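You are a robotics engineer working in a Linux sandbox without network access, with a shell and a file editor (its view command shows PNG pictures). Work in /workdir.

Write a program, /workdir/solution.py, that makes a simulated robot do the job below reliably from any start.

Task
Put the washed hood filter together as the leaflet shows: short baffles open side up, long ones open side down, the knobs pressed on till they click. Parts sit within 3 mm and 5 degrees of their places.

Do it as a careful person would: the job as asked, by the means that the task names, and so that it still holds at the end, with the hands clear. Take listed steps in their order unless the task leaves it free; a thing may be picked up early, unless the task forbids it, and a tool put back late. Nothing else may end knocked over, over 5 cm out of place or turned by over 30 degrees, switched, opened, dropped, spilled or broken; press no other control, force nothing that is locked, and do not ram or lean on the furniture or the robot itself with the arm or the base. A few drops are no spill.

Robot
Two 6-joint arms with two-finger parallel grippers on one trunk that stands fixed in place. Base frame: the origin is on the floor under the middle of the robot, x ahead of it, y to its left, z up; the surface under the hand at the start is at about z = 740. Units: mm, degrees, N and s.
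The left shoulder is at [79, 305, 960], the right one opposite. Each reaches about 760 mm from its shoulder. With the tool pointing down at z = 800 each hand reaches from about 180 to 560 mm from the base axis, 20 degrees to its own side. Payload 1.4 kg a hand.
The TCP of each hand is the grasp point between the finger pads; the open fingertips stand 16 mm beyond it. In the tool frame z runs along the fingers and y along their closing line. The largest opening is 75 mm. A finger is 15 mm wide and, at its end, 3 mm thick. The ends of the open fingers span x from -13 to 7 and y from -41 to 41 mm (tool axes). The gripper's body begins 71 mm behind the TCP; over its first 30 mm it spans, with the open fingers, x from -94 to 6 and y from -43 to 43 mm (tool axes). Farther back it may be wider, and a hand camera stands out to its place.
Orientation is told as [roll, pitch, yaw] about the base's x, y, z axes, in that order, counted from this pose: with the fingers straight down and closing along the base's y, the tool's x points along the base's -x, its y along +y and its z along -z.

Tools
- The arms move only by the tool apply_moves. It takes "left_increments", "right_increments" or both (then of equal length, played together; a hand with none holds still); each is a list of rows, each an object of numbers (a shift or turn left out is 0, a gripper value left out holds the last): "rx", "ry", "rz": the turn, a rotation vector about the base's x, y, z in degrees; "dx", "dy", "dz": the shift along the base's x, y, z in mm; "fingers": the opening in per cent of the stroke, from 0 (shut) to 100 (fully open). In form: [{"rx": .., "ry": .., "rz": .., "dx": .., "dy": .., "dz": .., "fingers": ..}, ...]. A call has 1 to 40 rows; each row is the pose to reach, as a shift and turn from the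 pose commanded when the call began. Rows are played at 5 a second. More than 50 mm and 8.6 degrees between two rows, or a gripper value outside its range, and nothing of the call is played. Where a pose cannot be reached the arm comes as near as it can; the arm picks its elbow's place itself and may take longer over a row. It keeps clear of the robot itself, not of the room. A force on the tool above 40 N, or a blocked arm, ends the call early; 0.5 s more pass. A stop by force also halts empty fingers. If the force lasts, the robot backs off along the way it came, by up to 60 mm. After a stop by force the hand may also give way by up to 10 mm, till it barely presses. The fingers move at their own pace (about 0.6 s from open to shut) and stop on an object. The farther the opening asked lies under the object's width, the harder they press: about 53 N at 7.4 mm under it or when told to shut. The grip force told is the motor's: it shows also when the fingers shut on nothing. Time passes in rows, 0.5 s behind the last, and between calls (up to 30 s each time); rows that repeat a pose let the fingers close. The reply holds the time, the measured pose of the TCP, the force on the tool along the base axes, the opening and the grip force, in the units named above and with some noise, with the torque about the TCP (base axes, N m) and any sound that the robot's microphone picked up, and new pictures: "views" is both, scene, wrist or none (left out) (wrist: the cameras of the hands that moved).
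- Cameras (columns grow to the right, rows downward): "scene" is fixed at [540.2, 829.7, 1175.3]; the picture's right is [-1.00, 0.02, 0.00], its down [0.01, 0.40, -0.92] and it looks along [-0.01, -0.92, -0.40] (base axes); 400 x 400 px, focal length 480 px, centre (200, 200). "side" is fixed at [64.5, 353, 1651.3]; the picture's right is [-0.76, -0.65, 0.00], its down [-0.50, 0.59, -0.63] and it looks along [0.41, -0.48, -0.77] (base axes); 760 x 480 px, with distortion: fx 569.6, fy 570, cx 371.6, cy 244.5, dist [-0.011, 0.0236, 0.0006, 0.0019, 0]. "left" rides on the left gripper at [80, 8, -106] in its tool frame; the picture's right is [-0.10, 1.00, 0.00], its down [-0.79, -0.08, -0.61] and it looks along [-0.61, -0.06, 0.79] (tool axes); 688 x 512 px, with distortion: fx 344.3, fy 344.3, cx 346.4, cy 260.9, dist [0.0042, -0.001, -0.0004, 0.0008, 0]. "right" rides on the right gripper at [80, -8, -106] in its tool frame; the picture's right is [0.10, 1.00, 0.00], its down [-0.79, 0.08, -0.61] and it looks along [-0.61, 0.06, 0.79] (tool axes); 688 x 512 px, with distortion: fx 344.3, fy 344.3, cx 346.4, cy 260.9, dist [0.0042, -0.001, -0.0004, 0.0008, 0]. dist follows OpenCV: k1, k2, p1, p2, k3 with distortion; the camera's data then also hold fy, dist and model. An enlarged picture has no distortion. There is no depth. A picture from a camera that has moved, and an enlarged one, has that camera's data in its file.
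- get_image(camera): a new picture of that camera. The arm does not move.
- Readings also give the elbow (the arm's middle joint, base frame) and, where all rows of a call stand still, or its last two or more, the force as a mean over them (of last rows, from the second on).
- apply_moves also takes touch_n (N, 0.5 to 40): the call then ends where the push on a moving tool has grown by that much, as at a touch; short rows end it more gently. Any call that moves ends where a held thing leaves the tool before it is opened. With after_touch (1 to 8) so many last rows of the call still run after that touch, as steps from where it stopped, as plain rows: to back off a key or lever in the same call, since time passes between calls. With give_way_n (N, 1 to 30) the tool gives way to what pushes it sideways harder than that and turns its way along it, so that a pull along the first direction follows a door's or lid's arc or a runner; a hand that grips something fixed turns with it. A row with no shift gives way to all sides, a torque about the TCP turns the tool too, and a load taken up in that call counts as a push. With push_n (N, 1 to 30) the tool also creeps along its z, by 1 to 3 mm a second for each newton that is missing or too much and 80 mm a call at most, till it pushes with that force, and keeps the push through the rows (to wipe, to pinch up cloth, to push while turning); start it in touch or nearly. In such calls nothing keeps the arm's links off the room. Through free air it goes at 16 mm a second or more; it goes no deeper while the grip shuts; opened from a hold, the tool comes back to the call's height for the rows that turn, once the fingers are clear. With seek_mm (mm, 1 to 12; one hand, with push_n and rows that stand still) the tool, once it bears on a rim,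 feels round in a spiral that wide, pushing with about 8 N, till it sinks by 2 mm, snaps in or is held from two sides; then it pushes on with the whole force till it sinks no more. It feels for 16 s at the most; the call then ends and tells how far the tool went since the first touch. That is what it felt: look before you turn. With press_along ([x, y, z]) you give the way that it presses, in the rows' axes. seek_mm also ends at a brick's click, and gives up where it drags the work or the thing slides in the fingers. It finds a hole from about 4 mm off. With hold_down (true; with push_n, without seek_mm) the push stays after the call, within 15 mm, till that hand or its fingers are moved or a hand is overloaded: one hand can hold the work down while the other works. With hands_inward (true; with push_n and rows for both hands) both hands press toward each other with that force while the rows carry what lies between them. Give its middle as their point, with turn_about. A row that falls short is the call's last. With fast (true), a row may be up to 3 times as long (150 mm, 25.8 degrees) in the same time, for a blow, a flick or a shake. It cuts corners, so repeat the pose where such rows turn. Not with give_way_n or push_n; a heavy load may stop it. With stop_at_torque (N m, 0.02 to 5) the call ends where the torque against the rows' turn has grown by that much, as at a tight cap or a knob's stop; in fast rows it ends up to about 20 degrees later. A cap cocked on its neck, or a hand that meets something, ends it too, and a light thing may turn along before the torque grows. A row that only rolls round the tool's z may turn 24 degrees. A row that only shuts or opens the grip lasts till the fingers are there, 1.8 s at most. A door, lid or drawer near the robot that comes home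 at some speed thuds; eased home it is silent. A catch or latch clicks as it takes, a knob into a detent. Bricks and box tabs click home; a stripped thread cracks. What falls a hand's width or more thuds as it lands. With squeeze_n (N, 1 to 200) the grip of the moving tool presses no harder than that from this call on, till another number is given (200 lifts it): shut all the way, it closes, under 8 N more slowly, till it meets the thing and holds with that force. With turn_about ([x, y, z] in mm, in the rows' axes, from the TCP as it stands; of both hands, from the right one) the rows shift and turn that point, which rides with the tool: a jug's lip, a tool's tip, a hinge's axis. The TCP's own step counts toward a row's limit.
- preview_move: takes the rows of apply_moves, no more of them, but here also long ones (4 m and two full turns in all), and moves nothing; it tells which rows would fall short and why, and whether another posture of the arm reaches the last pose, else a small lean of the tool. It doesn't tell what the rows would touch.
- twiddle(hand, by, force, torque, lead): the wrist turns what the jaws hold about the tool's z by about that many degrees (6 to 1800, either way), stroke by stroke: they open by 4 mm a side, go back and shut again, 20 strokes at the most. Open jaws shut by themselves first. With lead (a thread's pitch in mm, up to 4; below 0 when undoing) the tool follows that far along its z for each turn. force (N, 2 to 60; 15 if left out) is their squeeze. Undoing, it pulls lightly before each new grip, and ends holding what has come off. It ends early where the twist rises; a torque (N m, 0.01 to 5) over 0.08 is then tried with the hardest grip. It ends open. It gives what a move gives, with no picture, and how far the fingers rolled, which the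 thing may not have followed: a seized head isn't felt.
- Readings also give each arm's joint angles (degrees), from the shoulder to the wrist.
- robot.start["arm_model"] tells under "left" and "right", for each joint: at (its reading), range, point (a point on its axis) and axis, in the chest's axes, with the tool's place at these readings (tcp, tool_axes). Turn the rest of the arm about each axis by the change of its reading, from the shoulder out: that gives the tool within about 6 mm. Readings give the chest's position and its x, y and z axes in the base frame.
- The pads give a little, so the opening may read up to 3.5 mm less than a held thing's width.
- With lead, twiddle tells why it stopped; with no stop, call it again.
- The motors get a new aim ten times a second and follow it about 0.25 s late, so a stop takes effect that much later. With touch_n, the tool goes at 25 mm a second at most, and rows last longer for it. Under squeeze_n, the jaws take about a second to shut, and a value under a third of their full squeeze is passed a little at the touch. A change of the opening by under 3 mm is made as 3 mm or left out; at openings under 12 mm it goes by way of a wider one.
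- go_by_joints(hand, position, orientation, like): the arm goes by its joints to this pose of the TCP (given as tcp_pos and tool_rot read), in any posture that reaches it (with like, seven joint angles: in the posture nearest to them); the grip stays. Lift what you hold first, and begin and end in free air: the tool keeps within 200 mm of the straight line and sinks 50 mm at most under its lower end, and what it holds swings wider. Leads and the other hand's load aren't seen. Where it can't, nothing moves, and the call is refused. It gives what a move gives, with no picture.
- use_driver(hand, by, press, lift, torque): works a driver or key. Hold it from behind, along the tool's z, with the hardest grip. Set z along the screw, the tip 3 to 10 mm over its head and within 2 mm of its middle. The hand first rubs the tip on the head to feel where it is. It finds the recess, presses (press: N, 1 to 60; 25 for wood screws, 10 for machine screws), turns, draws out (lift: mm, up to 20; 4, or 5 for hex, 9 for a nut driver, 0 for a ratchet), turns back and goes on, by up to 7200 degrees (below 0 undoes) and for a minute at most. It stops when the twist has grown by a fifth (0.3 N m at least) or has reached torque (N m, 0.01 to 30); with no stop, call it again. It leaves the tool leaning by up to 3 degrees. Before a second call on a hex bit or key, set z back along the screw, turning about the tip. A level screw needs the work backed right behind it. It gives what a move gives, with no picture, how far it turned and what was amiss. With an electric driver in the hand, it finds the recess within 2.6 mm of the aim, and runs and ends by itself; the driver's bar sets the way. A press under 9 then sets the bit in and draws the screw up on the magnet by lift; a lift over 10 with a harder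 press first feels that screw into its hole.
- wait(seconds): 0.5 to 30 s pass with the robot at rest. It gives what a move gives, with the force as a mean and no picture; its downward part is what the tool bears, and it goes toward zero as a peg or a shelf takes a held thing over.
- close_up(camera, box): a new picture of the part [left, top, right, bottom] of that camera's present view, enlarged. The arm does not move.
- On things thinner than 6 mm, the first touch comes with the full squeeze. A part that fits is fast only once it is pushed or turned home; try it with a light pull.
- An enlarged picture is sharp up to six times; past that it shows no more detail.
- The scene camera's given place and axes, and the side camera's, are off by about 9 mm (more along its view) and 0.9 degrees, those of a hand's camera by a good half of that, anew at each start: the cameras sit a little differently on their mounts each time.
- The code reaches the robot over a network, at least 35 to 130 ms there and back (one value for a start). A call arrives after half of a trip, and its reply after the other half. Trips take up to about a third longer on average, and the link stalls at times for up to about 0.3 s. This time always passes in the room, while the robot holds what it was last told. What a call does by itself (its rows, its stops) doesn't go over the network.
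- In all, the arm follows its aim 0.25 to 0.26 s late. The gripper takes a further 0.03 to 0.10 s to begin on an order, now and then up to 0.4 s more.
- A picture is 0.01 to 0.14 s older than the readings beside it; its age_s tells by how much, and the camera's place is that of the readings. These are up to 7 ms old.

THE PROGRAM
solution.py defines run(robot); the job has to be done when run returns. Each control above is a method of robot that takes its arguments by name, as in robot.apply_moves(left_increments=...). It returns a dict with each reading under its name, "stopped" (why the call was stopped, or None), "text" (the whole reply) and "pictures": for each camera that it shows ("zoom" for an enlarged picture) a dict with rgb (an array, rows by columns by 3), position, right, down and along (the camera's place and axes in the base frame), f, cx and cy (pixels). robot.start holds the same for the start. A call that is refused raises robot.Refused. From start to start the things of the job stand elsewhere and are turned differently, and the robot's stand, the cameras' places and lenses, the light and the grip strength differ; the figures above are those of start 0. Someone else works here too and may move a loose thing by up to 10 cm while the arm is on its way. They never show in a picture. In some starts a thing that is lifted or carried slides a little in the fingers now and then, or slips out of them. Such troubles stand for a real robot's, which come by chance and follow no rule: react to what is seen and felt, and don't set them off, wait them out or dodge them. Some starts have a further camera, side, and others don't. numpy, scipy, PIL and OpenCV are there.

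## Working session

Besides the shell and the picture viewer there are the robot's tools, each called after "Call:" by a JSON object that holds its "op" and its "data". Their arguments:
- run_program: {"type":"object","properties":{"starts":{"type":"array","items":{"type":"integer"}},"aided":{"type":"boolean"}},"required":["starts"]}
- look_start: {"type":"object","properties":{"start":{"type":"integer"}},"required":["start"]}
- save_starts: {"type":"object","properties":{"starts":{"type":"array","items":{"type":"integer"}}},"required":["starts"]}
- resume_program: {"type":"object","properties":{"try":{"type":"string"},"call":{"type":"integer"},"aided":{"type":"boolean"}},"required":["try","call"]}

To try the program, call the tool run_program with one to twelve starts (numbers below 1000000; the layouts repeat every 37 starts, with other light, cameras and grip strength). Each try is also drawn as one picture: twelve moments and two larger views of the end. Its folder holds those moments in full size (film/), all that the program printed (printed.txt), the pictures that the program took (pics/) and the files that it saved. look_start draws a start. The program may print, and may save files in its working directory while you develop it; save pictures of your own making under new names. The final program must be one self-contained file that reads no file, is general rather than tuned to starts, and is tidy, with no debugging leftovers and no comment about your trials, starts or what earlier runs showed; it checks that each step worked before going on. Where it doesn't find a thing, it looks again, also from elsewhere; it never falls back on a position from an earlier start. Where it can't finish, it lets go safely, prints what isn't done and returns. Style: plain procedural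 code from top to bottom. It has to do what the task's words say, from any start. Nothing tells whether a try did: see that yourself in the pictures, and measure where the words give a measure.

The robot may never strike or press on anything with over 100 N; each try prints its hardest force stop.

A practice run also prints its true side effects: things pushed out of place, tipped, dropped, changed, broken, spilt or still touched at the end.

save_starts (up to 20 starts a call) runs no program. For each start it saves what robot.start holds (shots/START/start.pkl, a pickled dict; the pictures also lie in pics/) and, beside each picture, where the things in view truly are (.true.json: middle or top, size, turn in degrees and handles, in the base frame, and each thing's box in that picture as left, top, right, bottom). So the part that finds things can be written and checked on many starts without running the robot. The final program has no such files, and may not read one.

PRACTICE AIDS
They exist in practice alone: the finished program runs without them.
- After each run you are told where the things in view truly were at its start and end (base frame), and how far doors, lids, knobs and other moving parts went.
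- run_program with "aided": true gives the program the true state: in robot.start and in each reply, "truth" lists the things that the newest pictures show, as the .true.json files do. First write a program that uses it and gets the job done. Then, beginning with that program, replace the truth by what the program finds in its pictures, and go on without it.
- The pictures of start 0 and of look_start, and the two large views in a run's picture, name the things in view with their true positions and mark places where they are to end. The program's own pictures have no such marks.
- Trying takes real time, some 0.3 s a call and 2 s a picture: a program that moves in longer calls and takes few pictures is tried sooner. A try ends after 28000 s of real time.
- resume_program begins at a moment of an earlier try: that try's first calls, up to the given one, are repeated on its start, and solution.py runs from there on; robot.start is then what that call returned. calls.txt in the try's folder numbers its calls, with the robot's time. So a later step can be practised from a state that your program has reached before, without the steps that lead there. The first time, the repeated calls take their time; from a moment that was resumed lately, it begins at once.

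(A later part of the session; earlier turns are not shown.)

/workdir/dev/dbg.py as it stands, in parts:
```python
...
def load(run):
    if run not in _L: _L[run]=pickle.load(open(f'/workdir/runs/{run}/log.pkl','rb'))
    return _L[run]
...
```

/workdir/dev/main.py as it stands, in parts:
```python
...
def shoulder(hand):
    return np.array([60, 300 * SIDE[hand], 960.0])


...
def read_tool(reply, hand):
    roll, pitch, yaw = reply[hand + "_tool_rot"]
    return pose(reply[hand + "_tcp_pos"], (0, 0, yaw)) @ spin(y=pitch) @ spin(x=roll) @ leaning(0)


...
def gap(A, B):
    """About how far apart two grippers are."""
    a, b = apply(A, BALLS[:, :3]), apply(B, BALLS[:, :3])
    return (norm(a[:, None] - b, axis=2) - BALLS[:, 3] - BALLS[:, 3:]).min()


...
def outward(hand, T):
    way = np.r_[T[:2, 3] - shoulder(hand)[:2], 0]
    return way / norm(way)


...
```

```bash
cd /workdir && awk '$1>=395' runs/032_start123/trace.txt | grep -vE "^ *[0-9]+ +#|settle|force" | cut -c1-200; python - <<'X'
import pickle,sys,numpy as np
sys.path.insert(0,'dev'); import main as m
np.set_printoptions(precision=1,suppress=True,linewidth=200)
L=pickle.load(open('runs/032_start123/log.pkl','rb'))
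for i in list(range(312,346))+list(range(382,400)):
    n,kw,r=L['calls'][i]
    if n!='apply_moves': continue
    k=list(kw)[0]
    print(i,k[:5],len(kw[k]),'L',r['left_tcp_pos'],r['left_tool_rot'],'R',r['right_tcp_pos'],r['right_tool_rot'],'gap',round(m.gap(m.read_tool(r,'left'),m.read_tool(r,'right'))), r['left_wrist_force'],r['right_wrist_force'])
X
```

```text
 396   picked True w=20.4
 396  put_in knob14 to [ 88.7 132.2  28.2]
 407    lined True [-0.6 -0.2  0.1 -0.2  0.2 -0. ] sd [0.8 0.1 0.2 0.5 0.6 0.1]
 414    TEXT heard: snap
 415    pressed True [0.9 2.1 1.9] F=[-3.8, -1.4, -1.3]
 417   put [ 88.7 132.2  28.2   0.    0.  -30. ] lost=False holder=frame
 417 FILL knob [-88.7 132.2  28.2] t=749
 417  pick left knob15 at [ 322.8 -263.8  744. ] up=1.00 g=[-2.2  3.7 19.5] z=[ 3.1 -5.3 -7.9] price 1.2
 424   picked True w=20.4
 424  put_in knob15 to [-88.7 132.2  28.2]
 429    lined True [-0.4 -0.6  1.7  0.1 -0.1  0.1] sd [0.9 0.2 0.3 0.6 0.6 0. ]
 435    TEXT heard: snap
 436    pressed True [-2.1 -1.9  0.2] F=[-2.6, -1.1, 1.1]
 438   put [-88.7 132.2  28.2   0.   -0.  -15. ] lost=False holder=frame
 438 FILL knob [  88.7 -132.2   28.2] t=778
 438  pick right knob13 at [ 327. -210.  744.] up=1.00 g=[-1.3 -4.7 19. ] z=[ 1.8  6.7 -7.2] price 1.6
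 445   picked True w=20.4
 445  put_in knob13 to [  88.7 -132.2   28.2]
 463    lined True [ 0.1 -0.1  0.7 -0.1 -0.1 -0. ] sd [0.8 0.1 0.4 0.4 0.6 0.1]
 471    TEXT heard: snap
 472    pressed True [5.1 0.8 1.5] F=[9.1, 3.2, -2.3]
 474   put [  88.7 -132.2   28.2   -0.    -0.    30. ] lost=False holder=frame
 474 FILL knob [ -88.7 -132.2   28.2] t=818
 474  pick right knob12 at [ 331.5 -155.9  744. ] up=1.00 g=[-2.1 -1.2 20.6] z=[ 3.   1.7 -9.4] price 0.4
 481   picked True w=20.4
 481  put_in knob12 to [ -88.7 -132.2   28.2]
 486    lined True [ 0.8 -0.1  3.9 -0.1  0.1 -0.1] sd [0.8 0.2 0.6 0.6 0.6 0. ]
 493    TEXT heard: snap
 494    pressed True [2.6 1.1 1.2] F=[4.7, 2.7, -1.1]
 496   put [ -88.7 -132.2   28.2    0.    -0.    30. ] lost=False holder=frame
 496 REVIEW knob True [-0.  0. -0.] [-0.  0. -0.] [-0.  0.  0.] [-0.  0.  0.]
313 left_ 22 L [299.4, -311.4, 815.5] [-5.2, -51.2, -54.9] R [297.2, -380.3, 928.5] [0.4, -9.3, -3.2] gap -20 [-1.2, 3.2, 1.9] [-0.4, 1.4, -1.3]
315 left_ 3 L [302.2, -316.9, 792.1] [-5.3, -51.7, -55.2] R [297.2, -380.4, 928.6] [0.4, -9.4, -3.2] gap -13 [3.9, -10.2, -1.3] [-0.9, 0.3, -1.3]
316 left_ 1 L [301.0, -315.5, 787.6] [-5.3, -51.6, -55.3] R [297.3, -380.4, 928.6] [0.4, -9.4, -3.2] gap -9 [0.0, -1.2, 0.2] [-1.0, -0.2, -1.2]
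317 left_ 1 L [301.2, -314.6, 788.2] [-5.2, -51.3, -55.3] R [297.3, -380.4, 928.6] [0.4, -9.4, -3.2] gap -9 [-2.1, 2.9, 0.1] [-0.2, 0.3, -0.7]
319 left_ 2 L [310.3, -329.2, 780.4] [-5.2, -51.7, -55.3] R [297.3, -380.4, 928.6] [0.4, -9.4, -3.2] gap -15 [-4.5, 14.5, 2.4] [-0.8, 0.4, -1.3]
320 left_ 1 L [311.1, -329.2, 780.6] [-5.6, -51.6, -55.0] R [297.3, -380.5, 928.7] [0.4, -9.4, -3.2] gap -15 [-5.5, 13.7, 2.0] [-0.5, 0.9, -1.5]
321 left_ 1 L [309.1, -330.2, 778.4] [-5.2, -51.1, -55.1] R [297.4, -380.2, 928.7] [0.4, -9.4, -3.1] gap -16 [1.9, -4.2, -0.5] [0.3, 0.5, -1.9]
322 left_ 2 L [310.5, -330.8, 778.6] [-5.4, -51.5, -54.9] R [297.4, -380.3, 928.7] [0.4, -9.4, -3.1] gap -15 [0.8, -4.7, 0.5] [-1.0, -0.4, -1.4]
323 left_ 31 L [310.1, -328.0, 779.4] [-5.1, -50.6, -55.2] R [297.4, -380.3, 928.7] [0.4, -9.4, -3.1] gap -15 [2.2, -4.4, -1.9] [0.2, -0.1, -0.3]
327 left_ 36 L [310.2, -327.9, 779.1] [-5.0, -50.6, -55.2] R [297.4, -380.3, 928.7] [0.4, -9.4, -3.1] gap -15 [0.1, -0.1, -1.0] [-0.4, 0.6, -1.2]
328 right 23 L [310.2, -327.9, 779.2] [-5.1, -50.6, -55.2] R [297.4, -380.3, 928.8] [0.4, -9.4, -3.1] gap -15 [0.4, 0.6, -0.7] [0.0, 0.4, -0.6]
330 left_ 36 L [310.2, -328.0, 779.5] [-5.1, -50.6, -55.2] R [297.5, -380.4, 928.8] [0.4, -9.4, -3.1] gap -15 [0.8, -0.2, -0.9] [0.2, 0.2, -0.7]
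331 right 19 L [310.3, -328.0, 779.6] [-5.1, -50.6, -55.2] R [297.7, -379.9, 929.1] [0.4, -9.4, -3.1] gap -15 [0.0, -0.9, -1.6] [-1.6, 1.4, -0.9]
333 left_ 36 L [310.3, -328.1, 779.9] [-5.1, -50.6, -55.2] R [297.9, -379.9, 929.2] [0.4, -9.5, -3.1] gap -16 [0.4, -0.8, -0.3] [-1.0, 0.4, -0.4]
334 right 18 L [310.3, -328.4, 780.0] [-5.1, -50.7, -55.2] R [297.9, -379.9, 929.3] [0.4, -9.5, -3.1] gap -16 [-0.1, -0.3, -1.1] [-1.0, 0.6, -0.6]
336 left_ 36 L [310.4, -328.5, 780.2] [-5.1, -50.7, -55.2] R [298.0, -379.9, 929.4] [0.4, -9.5, -3.1] gap -16 [0.3, -0.5, -0.2] [0.0, 0.0, -0.8]
337 right 21 L [310.4, -328.4, 780.7] [-5.1, -50.7, -55.1] R [562.0, -24.2, 878.0] [1.2, -34.7, 4.3] gap 162 [0.8, -1.3, -0.9] [-3.6, -3.2, -0.9]
339 left_ 36 L [311.1, -329.1, 809.5] [-5.1, -50.8, -55.1] R [562.0, -24.1, 878.2] [1.2, -34.7, 4.3] gap 167 [1.7, -4.9, -1.4] [-2.6, -1.9, -0.1]
340 right 15 L [309.2, -329.6, 809.5] [-5.1, -50.8, -55.3] R [327.6, -5.5, 913.3] [0.8, -9.2, 10.1] gap 82 [1.0, -0.9, -0.4] [-2.2, -4.8, -2.3]
342 right 18 L [309.2, -329.7, 809.9] [-5.1, -50.8, -55.3] R [327.5, -5.5, 913.5] [0.8, -9.2, 10.2] gap 82 [1.0, -1.8, -1.4] [2.4, 0.5, -0.3]
343 left_ 30 L [416.0, -263.7, 860.2] [-4.7, -50.8, -50.4] R [325.2, -7.7, 913.4] [0.4, -8.6, 10.3] gap 26 [4.7, -6.5, -1.1] [1.3, 1.7, -0.1]
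382 right 17 L [434.0, -248.4, 874.5] [-4.0, -51.0, -49.4] R [436.7, -95.1, 907.3] [-3.5, -21.4, 7.5] gap -24 [-6.8, 8.6, 0.1] [6.1, 4.9, 1.1]
383 right 16 L [434.3, -248.4, 876.2] [-4.1, -51.2, -49.4] R [436.5, -96.2, 907.6] [-3.5, -21.5, 7.5] gap -26 [-1.4, 1.1, -1.3] [1.3, 2.5, -0.3]
384 left_ 14 L [309.4, -327.5, 794.5] [-5.4, -52.1, -54.8] R [436.5, -96.3, 907.6] [-3.5, -21.5, 7.5] gap 29 [4.7, -9.3, -1.2] [1.2, 1.1, -0.2]
386 left_ 4 L [310.0, -328.2, 779.2] [-5.1, -52.6, -55.3] R [436.5, -96.3, 907.6] [-3.5, -21.5, 7.5] gap 32 [0.5, -1.9, 0.5] [2.3, 1.3, 0.2]
387 left_ 2 L [309.9, -328.6, 777.8] [-5.2, -52.8, -55.2] R [436.5, -96.3, 907.6] [-3.5, -21.5, 7.5] gap 32 [0.0, -1.0, 0.1] [0.6, 1.2, -0.1]
388 left_ 6 L [290.2, -281.3, 855.3] [-5.2, -53.0, -55.3] R [436.5, -96.3, 907.6] [-3.5, -21.5, 7.5] gap 20 [2.3, -5.7, -1.0] [0.7, 0.6, 0.0]
390 right 16 L [288.8, -280.2, 853.9] [-5.1, -52.8, -55.5] R [298.4, -381.5, 927.6] [0.2, -9.3, -3.2] gap 7 [1.6, -1.8, -2.2] [1.9, 0.3, 0.2]
391 left_ 8 L [302.2, -316.0, 822.8] [-5.1, -51.1, -55.2] R [299.2, -383.7, 927.2] [-0.3, -9.6, -3.2] gap -25 [-3.7, 7.8, 2.0] [2.2, -0.2, -0.1]
393 left_ 4 L [303.7, -315.3, 790.9] [-5.1, -51.0, -55.1] R [299.1, -383.7, 927.2] [-0.3, -9.6, -3.2] gap -10 [-0.5, -0.3, -0.1] [2.1, -0.4, -0.3]
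395 left_ 3 L [312.3, -327.4, 777.2] [-4.9, -50.7, -55.1] R [299.1, -383.7, 927.2] [-0.3, -9.6, -3.2] gap -12 [-3.1, 7.0, 0.6] [2.2, -0.5, 0.8]
396 left_ 2 L [313.2, -328.6, 778.2] [-4.9, -50.9, -55.4] R [299.0, -383.7, 927.2] [-0.3, -9.6, -3.2] gap -13 [-2.2, 4.5, 0.7] [2.0, -0.5, 0.5]
397 left_ 31 L [634.3, 244.2, 818.9] [-2.8, -50.6, -26.9] R [299.0, -380.7, 927.9] [0.8, -9.7, -3.3] gap 582 [-3.1, -0.4, 2.4] [0.7, -0.2, 0.8]
399 left_ 1 L [633.2, 243.0, 811.2] [-2.3, -51.0, -27.6] R [299.0, -380.7, 927.9] [0.8, -9.7, -3.3] gap 581 [0.0, 0.1, 0.9] [1.8, 0.1, 0.9]
```

```bash
cd /workdir && grep -l "meet the other" runs/0[23]*/trace.txt | while read f; do echo $f $(grep -c "meet the other" $f); done; grep -h "TEXT" runs/0[23]*/trace.txt | grep -v heard | sed -E 's/^ *[0-9]+ +//; s/[0-9.]+/N/g' | sort | uniq -c | sort -rn | head -20
```

```text
runs/032_start123/trace.txt 32
     16 TEXT right hand out of reach, approached as far as the arm can: row N (row N: the arm would meet the other arm; short by N mm and N degrees)
     16 TEXT left hand out of reach, approached as far as the arm can: row N (row N: the arm would meet the other arm; short by N mm and N degrees)
      1 TEXT the right forearm leant on something, up to N N
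```

```bash
cd /workdir && cat > dev/gp.py <<'X'
import pickle,sys,glob,numpy as np
sys.path.insert(0,'/workdir/dev'); import main as m
np.set_printoptions(precision=0,suppress=True,linewidth=200)
for pre in sys.argv[1:]:
  for d in sorted(glob.glob(f'/workdir/runs/{pre}*')):
    try: L=pickle.load(open(d+'/log.pkl','rb'))
    except Exception as e: continue
    g=[(m.gap(m.read_tool(r,'left'),m.read_tool(r,'right')),i,r) for i,(n,kw,r) in enumerate(L['calls']) if 'left_tcp_pos' in r]
    g.sort(key=lambda x:x[0]); a,i,r=g[0]
    print(d[-14:],round(a),i,np.array(r['left_tcp_pos']),np.array(r['right_tcp_pos']),'n<40:',sum(x[0]<40 for x in g))
    del L,g
X
python dev/gp.py 024 031 032; grep -h "leant" runs/0[23]*/trace.txt; grep -l leant runs/0[23]*/trace.txt
```

```text
ns/024_start37 57 308 [541. 141. 930.] [650. -65. 859.] n<40: 0
ns/024_start38 69 403 [416. 145. 917.] [536. -56. 813.] n<40: 0
ns/024_start42 62 335 [391. 210. 928.] [495.   7. 854.] n<40: 0
ns/024_start44 24 388 [ 357. -277.  814.] [ 303. -388.  932.] n<40: 8
ns/024_start46 57 416 [641.  44. 859.] [ 541. -160.  949.] n<40: 0
ns/024_start48 62 345 [670.  39. 852.] [ 549. -170.  922.] n<40: 0
ns/024_start51 57 407 [504.  77. 834.] [ 409. -121.  912.] n<40: 0
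ns/024_start55 39 504 [ 379. -257.  827.] [ 312. -387.  933.] n<40: 1
s/031_start120 56 376 [636.  41. 855.] [ 528. -162.  936.] n<40: 0
ns/031_start76 57 302 [626.  76. 817.] [ 514. -118.  887.] n<40: 0
ns/031_start83 207 48 [486. -51. 823.] [ 305. -377.  929.] n<40: 0
ns/031_start84 21 341 [ 312. -248.  809.] [ 299. -380.  927.] n<40: 5
ns/031_start87 48 251 [483. 212. 929.] [597.  23. 864.] n<40: 0
ns/031_start89 30 390 [ 304. -244.  819.] [ 314. -383.  932.] n<40: 6
ns/031_start91 15 291 [ 334. -268.  817.] [ 294. -379.  928.] n<40: 5
ns/031_start93 51 329 [349. 199. 940.] [458.  10. 858.] n<40: 0
s/032_start111 60 329 [537. 147. 934.] [652. -61. 856.] n<40: 0
s/032_start112 67 401 [574. 140. 934.] [695. -68. 853.] n<40: 0
s/032_start115 54 325 [613. -53. 831.] [ 502. -222.  894.] n<40: 0
s/032_start116 54 297 [527. 204. 906.] [660.  12. 860.] n<40: 0
s/032_start118 23 421 [ 355. -278.  810.] [ 302. -386.  931.] n<40: 8
s/032_start123 -26 383 [ 434. -248.  876.] [436. -96. 908.] n<40: 49
ns/032_start83 59 318 [643.  45. 858.] [ 525. -159.  934.] n<40: 0
ns/032_start89 31 273 [ 304. -244.  819.] [ 313. -383.  932.] n<40: 4
  39    TEXT the right forearm leant on something, up to 4 N
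runs/020_start6/trace.txt
```

View /workdir/runs/032_start123/film.png

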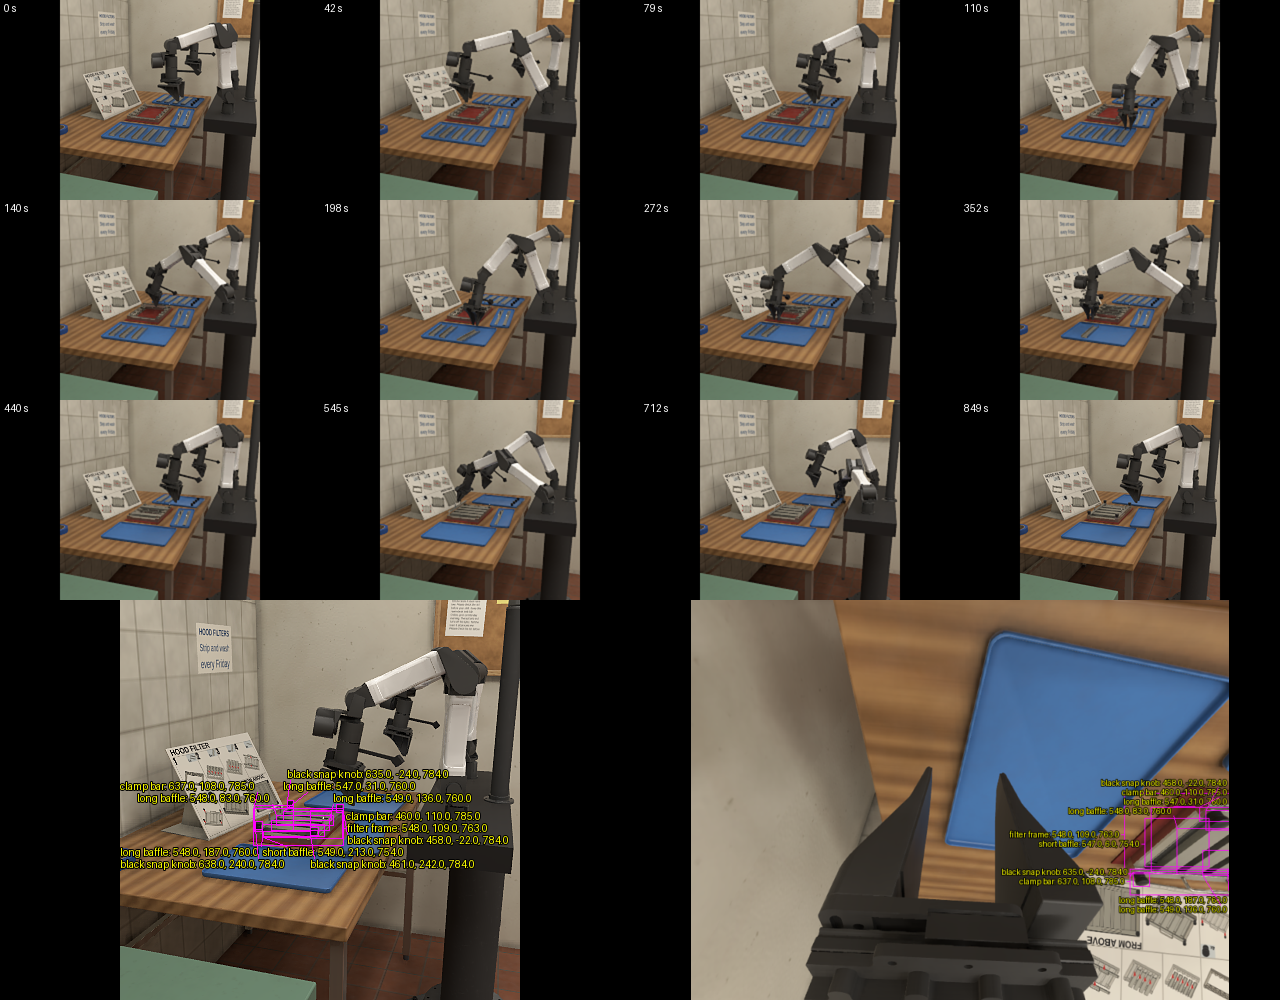

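```bash
cd /workdir && awk '$1>=270 && $1<=362' runs/032_start89/trace.txt | grep -vE "settle" | cut -c1-170
```

```text
 270     force [0 0 0] at [602.1 245.9 791.6] off [ 0.7 -0.2  3.8] F=[4.5, -0.1, -0.1]
 270    pressed True [ 2.8 -0.8  1.6] F=[4.5, -0.1, -0.1]
 272   put [ 88.7 132.2  28.2  -0.    0.  -15. ] lost=False holder=frame
 272 FILL knob [-88.7 132.2  28.2] t=465
 272  pick left knob12 at [ 308.5 -248.2  744.1] up=1.00 g=[-2.2  3.7 19.5] z=[ 3.1 -5.3 -7.9] price 1.0
 274      #190 l knob12 ok 0.71 [ 6.  -4.6 -2.6  0.5  0.2  0.1]
 276      #192 l knob12 ok 0.69 [ 1.5 -1.7 -0.5  0.4 -0.1 -0. ]
 278   picked True w=20.5
 278  put_in knob12 to [-88.7 132.2  28.2]
 280      #193 l frame0 ok 0.45 [ 0.8 -0.8  0.5 -0.3 -0.3  0.1]
 280      #194 l knob12* ok 0.70 [ 0.9 -0.3  0.1 -0.5  2.6 -0. ]
 283      #195 l frame0 ok 0.42 [ 0.1  0.9  1.   0.1 -0.2  0.1]
 283      #196 l knob12* ok 0.71 [ 0.4 -0.  -0.1  0.2  0.2  0. ]
 283    lined True [ 0.3 -0.5  1.4 -0.2  0.3  0. ] sd [1.  0.2 0.3 0.6 0.7 0. ]
 285     force [ 0  0 -4] at [415.5 246.3 801.1] off [-1.8  1.2 -2.9] F=[0.8, -0.1, 4.5]
 286     force [ 0  0 -4] at [416.1 245.  800.9] off [-5.5  0.6 -0.1] F=[-3.8, -0.1, 6.0]
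 287     force [ 0  0 -4] at [420.1 244.5 800.8] off [-5.7  0.7 -0.1] F=[-5.1, 0.3, 6.7]
 288     force [ 0  0 -4] at [424.4 244.3 800.9] off [-5.7  1.2  0. ] F=[0.3, 1.2, 6.0]
 289     force [ 0  0 -4] at [428.1 243.8 800.8] off [-6.2  1.3 -0.1] F=[-4.0, 0.6, 6.3]
 290     force [ 0  0 -4] at [426.7 244.9 801.8] off [5.5 0.5 1. ] F=[4.2, 0.6, 2.9]
 291     force [ 0  0 -4] at [422.2 245.8 801.7] off [ 5.4  0.7 -0.1] F=[-3.1, -1.0, 1.3]
 292     force [ 0  0 -4] at [418.4 247.2 801.4] off [ 5.8  1.5 -0.3] F=[0.0, -0.6, 1.4]
 293     force [ 0  0 -4] at [407.4 247.7 798.7] off [-1.   1.3 -2.7] F=[2.6, -0.2, -0.3]
 294     force [0 0 0] at [408.3 247.3 800.4] off [ 1.  -0.4  1.6] F=[-1.5, -0.6, -3.1]
 294    pressed False [-12.4   2.8   7.9] F=[-1.5, -0.6, -3.1]
 296      #197 l frame0 ok 0.43 [-0.8 -2.7 -0.   0.  -0.  -0.2]
 296      #198 l knob12* ok 0.68 [-0.1 -0.1 -0.1 -0.   0.8 -0. ]
 299      #199 l frame0 ok 0.44 [ 0.   0.1  0.2  0.  -0.  -0.1]
 299      #200 l knob12* ok 0.71 [ 0.4 -0.  -0.1 -0.1 -0.3 -0. ]
 299    lined True [ 0.1 -0.7  2.1 -0.3 -0.  -0. ] sd [0.9 0.2 0.3 0.5 0.6 0.1]
 303     force [ 0  0 -4] at [416.3 246.6 800.9] off [-1.   0.6 -2.2] F=[0.4, -1.1, 4.9]
 304     force [ 0  0 -4] at [416.6 244.9 801. ] off [-4.9 -0.4  0.1] F=[-4.1, 0.4, 4.6]
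 305     force [ 0  0 -4] at [419.7 245.4 800.7] off [-6.1  0.7 -0.3] F=[-3.7, 0.2, 6.9]
 306     force [ 0  0 -4] at [421.  244.3 800.5] off [-9.1  0.2 -0.2] F=[-5.2, 1.9, 8.4]
 307     force [ 0  0 -4] at [422.6 244.  800.6] off [-11.8   0.6   0.1] F=[-7.4, 1.8, 9.0]
 308     force [ 0  0 -4] at [423.3 243.9 800.7] off [-15.3   1.2   0.1] F=[-5.8, 3.0, 9.6]
 309     force [ 0  0 -4] at [420.7 243.7 801.3] off [4.7 1.1 0.6] F=[3.4, 1.8, 1.1]
 310     force [ 0  0 -4] at [418.2 244.4 801.5] off [6.4 1.2 0.3] F=[6.2, 0.3, -0.4]
 311     force [ 0  0 -4] at [412.8 244.8 801.5] off [ 5.3  0.9 -0. ] F=[4.7, 0.7, 0.1]
 312     force [0 0 0] at [414.7 243.7 803.7] off [ 1.9 -1.1  2.2] F=[-1.0, -0.1, -3.5]
 312    pressed False [-5.8 -0.  11.2] F=[-1.0, -0.1, -3.5]
 314      #201 l frame0 ok 0.43 [ 1.   2.2  0.1 -0.   0.   0.2]
 314      #202 l knob12* ok 0.67 [-0.2  0.   0.   0.   0.2 -0. ]
 317      #203 l frame0 ok 0.44 [-0.5 -0.4  0.2 -0.  -0.  -0.1]
 317      #204 l knob12* ok 0.70 [ 0.3  0.  -0.1 -0.2 -0.1  0. ]
 317    lined True [ 0.4 -0.3  2.6 -0.1 -0.1 -0.2] sd [0.9 0.2 0.3 0.5 0.6 0.1]
 321     force [ 0  0 -4] at [416. 244. 801.] off [-0.9  2.5 -1.6] F=[1.2, 1.7, 4.6]
 322     force [ 0  0 -4] at [416.2 243.9 800.7] off [-4.9  3.1 -0.4] F=[-4.1, 2.2, 6.6]
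 323     force [ 0  0 -4] at [416.6 243.9 800.6] off [-8.7  3.7 -0.1] F=[-7.9, 1.4, 8.4]
 324     force [ 0  0 -4] at [417.3 243.8 800.3] off [-12.3   4.3  -0.3] F=[-7.6, 3.3, 10.6]
 325     force [ 0  0 -4] at [414.5 247.8 801. ] off [ 3.4 -1.9  0.7] F=[3.1, -0.5, 1.2]
 326     force [0 0 0] at [414.9 247.5 802. ] off [ 0.4 -0.3  1.1] F=[-2.5, -0.8, -1.2]
 326    pressed False [-6.   3.   9.5] F=[-2.5, -0.8, -1.2]
 328      #205 l frame0 ok 0.43 [-0.5 -0.9  0.5  0.  -0.1 -0.2]
 328      #206 l knob12* ok 0.67 [-0.5 -0.   0.1  0.3  0.   0. ]
 331      #207 l frame0 ok 0.43 [ 0.6  2.   0.  -0.  -0.1  0.2]
 331      #208 l knob12* ok 0.72 [ 0.4  0.  -0.  -0.2 -0.2 -0. ]
 333      #209 l frame0 ok 0.44 [ 0.2  0.4 -0.1 -0.  -0.   0.1]
 333      #210 l knob12* ok 0.71 [ 0.1  0.1 -0.   0.1  0.1  0. ]
 333    lined True [ 0.6 -0.9  1.6 -0.1  0.1 -0.1] sd [0.8 0.2 0.2 0.4 0.5 0.1]
 337     force [ 0  0 -4] at [415.3 244.7 801. ] off [-2.1 -0.1 -1.6] F=[3.6, 1.6, 2.5]
 338     force [ 0  0 -4] at [415.8 245.  800.4] off [-5.8  0.9 -0.6] F=[-5.2, 0.8, 8.9]
 339     force [ 0  0 -4] at [416.8 244.3 800.6] off [-9.1  0.9  0.1] F=[-6.8, 1.7, 8.9]
 340     force [ 0  0 -4] at [417.5 244.4 800.4] off [-12.6   1.6  -0.1] F=[-10.2, 1.5, 11.5]
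 341     force [ 0  0 -4] at [415.7 245.3 801. ] off [ 5.1 -0.5  0.5] F=[2.8, 0.1, 1.5]
 342     force [ 0  0 -4] at [402.5 247.1 795.3] off [-3.9  0.6 -5.6] F=[1.5, -0.3, -1.1]
 343     force [0 0 0] at [401.8 246.8 795.9] off [-0.8 -0.3  0.5] F=[1.1, -1.5, 0.1]
 343    pressed False [-19.1   2.6   3.4] F=[1.1, -1.5, 0.1]
 345      #211 l frame0 ok 0.43 [-1.4 -2.   0.1  0.1  0.  -0.3]
 345      #212 l knob12* ok 0.66 [-0.1  0.1  0.1 -0.1 -0.6 -0. ]
 347      #213 l frame0 ok 0.44 [ 0.4 -0.3 -0.1 -0.  -0.  -0. ]
 347      #214 l knob12* ok 0.72 [ 0.  -0.   0.  -0.1  0.2 -0. ]
 347    lined True [-0.   0.4  2.8  0.2 -0.2  0.1] sd [0.8 0.2 0.3 0.5 0.6 0.1]
 349     force [ 0  0 -4] at [415.  244.  800.6] off [-1.9  1.8 -2.7] F=[0.1, 1.4, 5.6]
 350     force [ 0  0 -4] at [416.7 243.2 800.3] off [-4.4  1.7 -0.2] F=[-4.1, 0.7, 6.9]
 351     force [ 0  0 -4] at [419.7 242.7 800.6] off [-5.7  1.9  0.3] F=[-3.9, 1.2, 7.2]
 352     force [ 0  0 -4] at [424.3 240.8 799.3] off [-5.3  0.6 -1.3] F=[-0.7, 0.7, 3.9]
 353     force [ 0  0 -4] at [424.4 239.9 793.6] off [-9.4  0.4 -5.7] F=[-4.0, -1.0, 4.5]
 354     force [ 0  0 -8] at [423.6 240.3 792. ] off [-0.8  0.4 -1.6] F=[-2.4, 0.4, 9.8]
 355    TEXT heard: snap
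 355     force [  0   0 -12] at [423.1 240.7 790.7] off [-0.5  0.3 -1.3] F=[-4.0, 0.6, 12.8]
 356     force [0 0 0] at [424.4 239.3 793.1] off [ 1.3 -1.4  2.4] F=[1.3, 1.3, 0.9]
 356    pressed True [ 3.8 -4.1  0.6] F=[1.3, 1.3, 0.9]
 358   put [-88.7 132.2  28.2  -0.    0.  -60. ] lost=False holder=frame
 358 FILL knob [  88.7 -132.2   28.2] t=563
 358  pick right knob15 at [ 318.  -301.5  744. ] up=1.00 g=[-2.2  3.7 19.5] z=[ 3.1 -5.3 -7.9] price 1.3
 361      #216 r knob15 ok 0.78 [-2.2 -4.4  1.2  0.2  0.5 -0.1]
```

```bash
cd /workdir && awk '$1>=355 && $1<=375' runs/032_start111/trace.txt | cut -c1-170; awk '$1>=424 && $1<=442' runs/032_start111/trace.txt | cut -c1-170; awk '$1>=20 && $1<=36' runs/032_start118/trace.txt | cut -c1-170; awk '$1>=52 && $1<=66' runs/032_start123/trace.txt | cut -c1-170
```

```text
 355     force [0 0 0] at [500.  -66.6 811.5] off [ 2.7 -2.1  0.9] F=[-1.8, -0.7, -1.6]
 355    lowered True [ 3.7 -2.4  5.1] F=[-1.8, -0.7, -1.6]
 358      #240 l frame0 ok 0.63 [-1.1  0.7  0.2  0.1 -0.1  0.1]
 358      #241 l bar10 ok 0.50 [ 1.1 -1.2 -3.1  0.   1.   0.8]
 359   put [-88.2   1.7  20.3  -0.8   0.9  90.8] lost=False holder=frame
 361      #242 r frame0 ok 0.66 [ 0.9 -2.8  1.8  0.3  0.  -0.7]
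 361      #243 r bar10 NO 0.34 [0.2 1.1 1.3 0.3 0.6 0.2]
 361      #244 r bar11 ok 0.63 [ 0.8 -0.9  0.2 -2.1  0.1  0.1]
 364      #245 l frame0 ok 0.60 [-0.4  1.5  0.5  0.2 -0.2  0.3]
 364      #246 l bar10 NO 0.42 [ 1.9  4.  -0.4  1.  -0.8 -1.1]
 364 REVIEW bar False [ 0.7 -0.3  1. ]
 364 FILL bar [-88.7   0.   22.7] t=684
 364  SEARCH bar10 near [500.8 -63.  763.1]
 367      #247 r frame0 ok 0.55 [-1.4  1.8  0.1  0.1  0.   0.1]
 369      #248 r frame0 ok 0.56 [-0.1  0.6  0.1  0.   0.1  0.1]
 369   FOUND True [507.5 -69.3 764.6  -1.7  -5.2  88. ]
 369  pick right bar10 at [507.5 -69.3 764.6] up=1.00 g=[-1.2  3.2 39.6] z=[ 1.7 -4.6 -8.7] price 0.6
 371      #249 r frame0 ok 0.60 [-0.1 -2.4 -0.8 -0.2 -0.3 -0.3]
 371      #250 r bar10 ok 0.52 [-3.   0.8  3.  -0.7  1.  -1.3]
 373     settle n=2 [ 0.5  0.1 -0.3]
 374      #251 r frame0 ok 0.61 [-0.8  0.6  0.7 -0.1 -0.2  0.1]
 374      #252 r bar10 ok 0.57 [-0.3 -0.  -1.   0.1 -0.3  0.3]
 424     settle n=2 [ 0.7 -0.1 -0.2]
 425     force [ 0  0 -4] at [672.7  69.3 797.1] off [ 0.7  0.6 -4. ] F=[7.1, -1.9, 1.1]
 426     force [ 0  0 -4] at [673.7  68.4 792.5] off [-2.4  1.3 -4.6] F=[-5.7, 2.2, 4.2]
 427     force [ 0  0 -8] at [672.9  69.2 791.1] off [-0.8  0.9 -1.5] F=[1.1, 0.6, 11.1]
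 428    TEXT heard: snap
 428     force [  0   0 -12] at [672.8  71.7 788.9] off [-0.1  2.5 -2.1] F=[-10.2, 3.7, 16.8]
 429     force [0 0 0] at [674.5  70.5 792.3] off [ 1.7 -1.3  3.4] F=[8.9, -2.7, -0.7]
 429    pressed True [-0.8  3.1  2. ] F=[8.9, -2.7, -0.7]
 431   put [ 88.7 132.2  28.2   0.   -0.  -30. ] lost=False holder=frame
 431 FILL knob [-88.7 132.2  28.2] t=816
 431  pick right knob14 at [ 388.3 -403.9  744. ] up=1.00 g=[-3.4 -0.9 20.1] z=[ 4.8  1.3 -8.7] price 0.9
 434      #286 r frame0 ok 0.62 [ 3.3  1.8  0.9  0.3 -0.   0. ]
 434      #287 r knob14 NO 0.00 [-0.1 -0.1 -0.   0.  -0.  -0. ]
 434   picked False w=42.4
 434  SEARCH knob14 near [ 388.2 -403.8  744. ]
 436      #288 r frame0 ok 0.55 [ 0.3 -1.4  0.1  0.1  0.2 -0.5]
 438      #289 r frame0 ok 0.53 [ 0.5  2.7 -2.   0.2  0.1  0.2]
 438   FOUND True [ 436.2 -370.1  742.1    0.     0.2   -0. ]
 438  pick right knob14 at [ 436.2 -370.1  742.1] up=1.00 g=[-3.4 -0.9 20.1] z=[ 4.8  1.3 -8.7] price 0.9
 440      #290 r frame0 ok 0.61 [-0.1  0.8  0.1  0.1 -0.1  0.2]
 440      #291 r knob14 ok 0.82 [ 0.4  0.5  0.9 -0.3  0.3  0. ]
 442     settle n=2 [-0.4  0.1  0.1]
  20      #25 r frame0 ok 0.64 [-1.6  3.  -0.4  0.2  0.2  0.2]
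  20      #26 r bar10 ok 0.74 [-0.   0.1  0.5  1.2 -0.   0.1]
  20      #27 r bar11 ok 0.69 [-0.1  0.1  0.9  1.1 -0.1  0. ]
  20      #28 r short1 ok 0.77 [ 1.9 -1.3  2.2  0.5 -0.1 -0.2]
  22      #29 r frame0 ok 0.69 [-1.4 -8.2 -8.1 -0.9  0.4 -0.1]
  22      #30 r knob15 ok 0.78 [-2.3  2.5 -0.9  0.   0.  -0. ]
  22      #31 r long6 ok 0.80 [ 2.  -0.3  2.5  0.7 -0.   2.4]
  22      #32 r knob14 ok 0.76 [ 0.3  2.8 -1.6  0.1  0.1 -0. ]
  22      #33 r knob13 ok 0.76 [ 0.3  0.4 -2.1  0.1  0.  -0. ]
  22      #34 r knob12 ok 0.76 [-0.   0.4 -0.9 -0.1  0.1 -0. ]
  24      #35 r frame0 ok 0.65 [ 0.2 -0.8  0.3  0.1  0.   0.2]
  24      #36 r long7 ok 0.80 [-2.6  0.5  2.   0.6 -0.1  0.4]
  24      #37 r long6 ok 0.79 [ 0.3 -0.1  1.4  0.5 -0.1 -0. ]
  26      #38 r frame0 ok 0.66 [-1.9  1.2  0.  -0.1 -0.1  0.4]
  26      #39 r long8 ok 0.81 [-2.7  1.2  0.8  0.8 -0.   0.3]
  26      #40 r long9 ok 0.81 [-2.7 -1.5  0.8  0.6 -0.1  2.2]
  26 SURVEY 0 f[591.  55.] s[383. 402.] s[634. 424.] s[446. 412.] s[571. 423.] s[509. 413.] l[ 430. -315.] l[ 493. -307.] l[ 619. -300.] l[ 556. -307.] b[396.  45.] b[348
  26 FILL short [   0.  -104.1    3.5] t=92
  26  pick left short1 at [383.5 402.3 744.1] up=1.00 g=[ 31.3 -16.2  20.8] z=[-5.7  0.  -8.2] price 1.6
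  29      #42 l short1 NO 0.40 [3.3 9.3 0.9 0.2 0.3 0.1]
  29   picked False w=21.6
  29  SEARCH short1 near [383.5 402.3 744.1]
  31      #43 l frame0 ok 0.67 [ 0.9  1.4 -0.1 -0.  -0.   0.1]
  33      #44 l frame0 ok 0.66 [-1.8 -1.1 -1.  -0.2  0.3  0. ]
  33   FOUND True [390.5 432.1 744.3  -1.1  -0.2  96.1]
  33  pick left short1 at [390.5 432.1 744.3] up=1.00 g=[-31.3  16.2  20.8] z=[ 5.7 -0.  -8.2] price 1.4
  35      #46 l short1 ok 0.77 [ 6.7 -1.2 -1.2  1.2 -3.   0.6]
  52     settle n=2 [-0.2  0.8 -1.6]
  53      #53 l frame0 ok 0.65 [-0.3 -0.5  0.6  0.1  0.  -0. ]
  53      #54 l short2* ok 0.77 [-0.7  0.1  0.7 -0.4  0.1 -0. ]
  53    lined True [-0.4  1.1  0.9 -0.4  0.2 -0.3] sd [0.5 0.3 0.6 0.4 0.5 0.2]
  55     force [ 0  0 -3] at [515.3  78.8 768.8] off [-1.8  0.2 -3.4] F=[7.0, -4.1, 1.2]
  56     force [0 0 0] at [515.8  78.7 770. ] off [ 0.5 -0.1  1.2] F=[-1.2, 1.8, -2.1]
  56    lowered True [-1.4 -0.3  3. ] F=[-1.2, 1.8, -2.1]
  59      #55 l frame0 ok 0.61 [ 0.   0.1  0.6  0.  -0.1 -0. ]
  59      #56 l short2 ok 0.91 [-2.1  0.2  3.6 -1.2 -0.7  0.4]
  59   put [  0.2 -51.9   6.   -0.8  -0.3   0.4] lost=False holder=frame
  59 FILL short [0.  0.  3.5] t=148
  59  pick left short3 at [480.5 446.4 744. ] up=1.00 g=[ 28.8 -16.2  21.3] z=[-3.4  0.  -9.4] price 0.6
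  61      #58 l short3 NO 0.01 [-0.1 -2.   0.1 -0.   0.   0.2]
  61   picked False w=21.9
  61  SEARCH short3 near [480.5 446.4 744. ]
  63      #59 l frame0 ok 0.60 [-0.3 -1.  -0.4 -0.2  0.  -0. ]
  65      #60 l frame0 ok 0.60 [ 0.3 -1.9 -0.5 -0.2  0.  -0.1]
  65   FOUND True [422.2 472.4 743.5  -1.1  -1.9  75.7]
  65  pick left short3 at [422.2 472.4 743.5] up=1.00 g=[-28.8  16.2  21.3] z=[ 3.4 -0.  -9.4] price 0.5
```

```bash
cd /workdir && cat dev/pv.py; cd dev && python pv.py ../runs/032_start89 203 204 2>&1 | tail -3; ls -la m.png ../m.png 2>/dev/null
```

```text
from dbg import *
import sys
run=sys.argv[1]; L=load(run); ims=[]
P=photos(run)
for n in map(int,sys.argv[2:]):
    n=min(P,key=lambda p:abs(p-n)); shot=m.shot_of(picture(L,n))
    im=draw(shot,[(m.SHAPES[u['kind']],u['T'],u['scr'],(0,255,0) if u['ok'] else (0,0,255)) for u in L['tracks'] if u['call']==n and u['score']>0],1,.85)[::-1,::-1].copy()
    cv2.putText(im,f"{run} {n}",(5,18),0,.6,(0,255,255),2); ims.append(im)
grid(ims,2)
-rw-r--r-- 1 agent agent 1055400 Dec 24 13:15 m.png
```

```bash
cd /workdir/dev && cat dbg.py | head -40; sed -i 's/m.shot_of(picture(L,n))/m.shot_of(picture(L,n),[])/' pv.py; python pv.py 032_start89 283 317 2>&1 | tail -3; ls -la m.png
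```

```text
import main as m, numpy as np, cv2, pickle, time
np.set_printoptions(precision=2,suppress=True,linewidth=170)
_so=m.shot_of; m.shot_of=lambda p,c=None:_so(p,[] if c is None else c)
def draw(shot,items,scale=1,gamma=1):
    im=np.uint8(255*np.clip(shot.rgb[:,:,::-1]/255,0,1)**gamma); im=cv2.resize(im,None,fx=scale,fy=scale,interpolation=cv2.INTER_CUBIC)
    for form,T,scr,col in items:
        i=m.visible(shot,form,T,scr); u=m.pixels(shot,m.apply(T,form.points[i]))
        for q in (u+.5)*scale-.5: cv2.circle(im,(int(q[0]*16),int(q[1]*16)),9,col,-1,cv2.LINE_AA,4)
    return im
def grid(ims,n,name='/workdir/dev/m.png'):
    ims=list(ims)
    while len(ims)%n: ims.append(ims[0]*0)
    cv2.imwrite(name,np.vstack([np.hstack(ims[i:i+n]) for i in range(0,len(ims),n)]))
_L={}
def load(run):
    if run not in _L: _L[run]=pickle.load(open(f'/workdir/runs/{run}/log.pkl','rb'))
    return _L[run]
def picture(L,n):
    p=dict(list(L['calls'][n][2]['pictures'].values())[0]); p['rgb']=cv2.imdecode(p['rgb'],1); return p
def show(run,ids,crop=None,scale=1,n=2,gamma=.8,both=True,flip=True):
    ims=[]
    for i in ids:
        r,i=i if isinstance(i,tuple) else (run,i)
        L=load(r); t=L['tracks'][i]; shot=m.shot_of(picture(L,t['call'])); items=[]
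        for u in L['tracks']:
            if u['call']==t['call'] and (u is t or both and u['ok']): items.append((m.SHAPES[u['kind']],u['T'],u['scr'],(0,255,0) if u is t else (255,255,0)))
        im=draw(shot,items,scale,gamma)
        if crop: im=im[int(crop[1]*scale):int(crop[3]*scale),int(crop[0]*scale):int(crop[2]*scale)]
        if flip: im=im[::-1,::-1].copy()
        cv2.putText(im,f"#{i} {t['score']:.2f}",(5,18),0,.6,(0,255,255),2); ims.append(im)
    grid(ims,n)
def plot(x,y,title='',c=None,xl=None,yl=None,size=(240,200),line=False):
    x=np.array(x,float);y=np.array(y,float); W,H=size; im=np.full((H,W,3),255,np.uint8)
    xl=xl or (x.min()-1e-6,x.max()+1e-6); yl=yl or (y.min()-1e-6,y.max()+1e-6)
    X=lambda v:int((v-xl[0])/(xl[1]-xl[0])*(W-10)+5); Y=lambda v:int(H-5-(v-yl[0])/(yl[1]-yl[0])*(H-10))
    cv2.line(im,(X(0),0),(X(0),H),(200,200,200)); cv2.line(im,(0,Y(0)),(W,Y(0)),(200,200,200)); cv2.rectangle(im,(0,0),(W-1,H-1),(0,0,0))
    c=np.zeros(len(x)) if c is None else (np.array(c)-np.min(c))/(np.ptp(c)+1e-9)
    for a,b,k in zip(x,y,c): cv2.circle(im,(X(a),Y(b)),2,(int(255*(1-k)),0,int(255*k)),-1)
    cv2.putText(im,title,(3,12),0,.4,(0,100,0),1); return im
def refit(run,ids,crop=None,scale=1,n=2,form=None):
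-rw-r--r-- 1 agent agent 964081 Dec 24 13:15 m.png
```

View /workdir/dev/m.png

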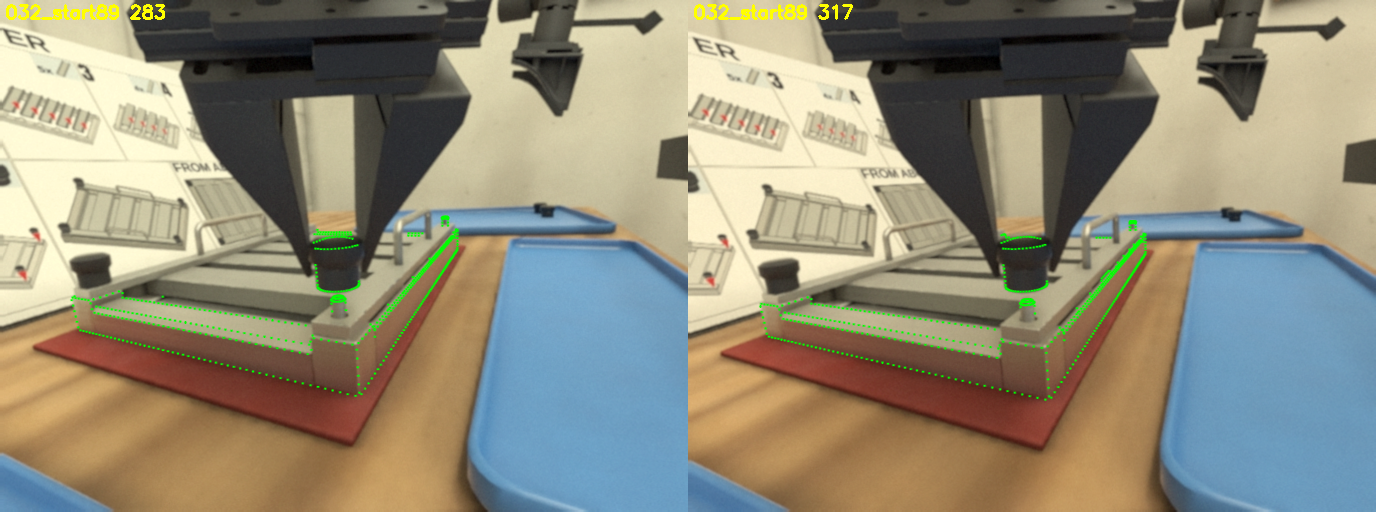

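```bash
cd /workdir && cat > dev/pr.py <<'X'
import pickle,sys,glob,re,numpy as np
sys.path.insert(0,'/workdir/dev'); import main as m
np.set_printoptions(precision=1,suppress=True,linewidth=200)
R=[]
for pre in sys.argv[1:]:
  for d in sorted(glob.glob(f'/workdir/runs/{pre}*')):
    try: L=pickle.load(open(d+'/log.pkl','rb'))
    except Exception as e: continue
    fails=0
    for l in open(d+'/trace.txt'):
        k=re.match(r' *(\d+) +pressed (True|False) \[([^\]]*)\]',l)
        if not k: continue
        if k[2]=='False': fails+=1; continue
        n=int(k[1]); off=np.array(k[3].split(),float); name,kw,r=L['calls'][n]; hand=list(kw)[0].split('_')[0]
        T=m.read_tool(r,hand); o=m.outward(hand,T); v=T[:3,:3]@np.array([-80,0,106.]); v[2]=0; 
        f=np.cross(T[:3,1],(0,0,1)); f/=np.linalg.norm(f)
        if f@T[:3,2]<0: f=-f
        ang=np.degrees(np.arctan2(np.cross(o,f)[2],o@f)); lean=np.degrees(np.arccos(-T[2,2]))
        c=lambda w:np.array([off@w,off@np.cross((0,0,1),w)])
        R.append((d[-12:],n,hand[0],ang,lean,*c(o),*c(f),fails,np.linalg.norm(T[:2,3]-m.shoulder(hand)[:2]))); fails=0
    del L
for r in sorted(R,key=lambda r:abs(r[3])):
    if abs(r[3])>25 or r[9]: print(r[0],r[1],r[2],'ang %4.0f lean %2.0f out %5.1f %5.1f view %5.1f %5.1f fails %d reach %.0f'%r[3:])
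A=np.array([r[3:] for r in R]); print(len(A))
for lo,hi in((0,15),(15,30),(30,180)):
    s=A[(abs(A[:,0])>=lo)&(abs(A[:,0])<hi)]; print(lo,hi,len(s),'mean',s[:,2:7].mean(0),'sd',s[:,2:7].std(0))
X
python dev/pr.py 024 025 031 032
```

```text
/031_start87 379 r ang    1 lean 34 out  -3.4   5.6 view  -3.4   5.6 fails 1 reach 575
/031_start76 475 r ang   -6 lean 20 out  -2.9   2.3 view  -3.1   2.0 fails 1 reach 467
/031_start91 311 l ang  -26 lean 48 out   2.0  -0.5 view   2.1   0.4 fails 0 reach 552
/031_start89 412 l ang  -33 lean 41 out   3.0  -1.7 view   3.4   0.2 fails 0 reach 378
/031_start91 334 l ang  -39 lean 41 out   1.1  -0.5 view   1.2   0.3 fails 0 reach 375
/032_start89 356 l ang  -48 lean 40 out   4.4  -3.4 view   5.5   1.0 fails 4 reach 380
108
0 15 100 mean [ 0.2 -0.   0.2 -0.1  0. ] sd [1.7 1.6 1.7 1.6 0.1]
15 30 5 mean [ 0.2  0.6 -0.   0.8  0. ] sd [1.6 2.5 2.1 2.  0. ]
30 180 3 mean [ 2.8 -1.9  3.4  0.5  1.3] sd [1.3 1.2 1.7 0.3 1.9]
```

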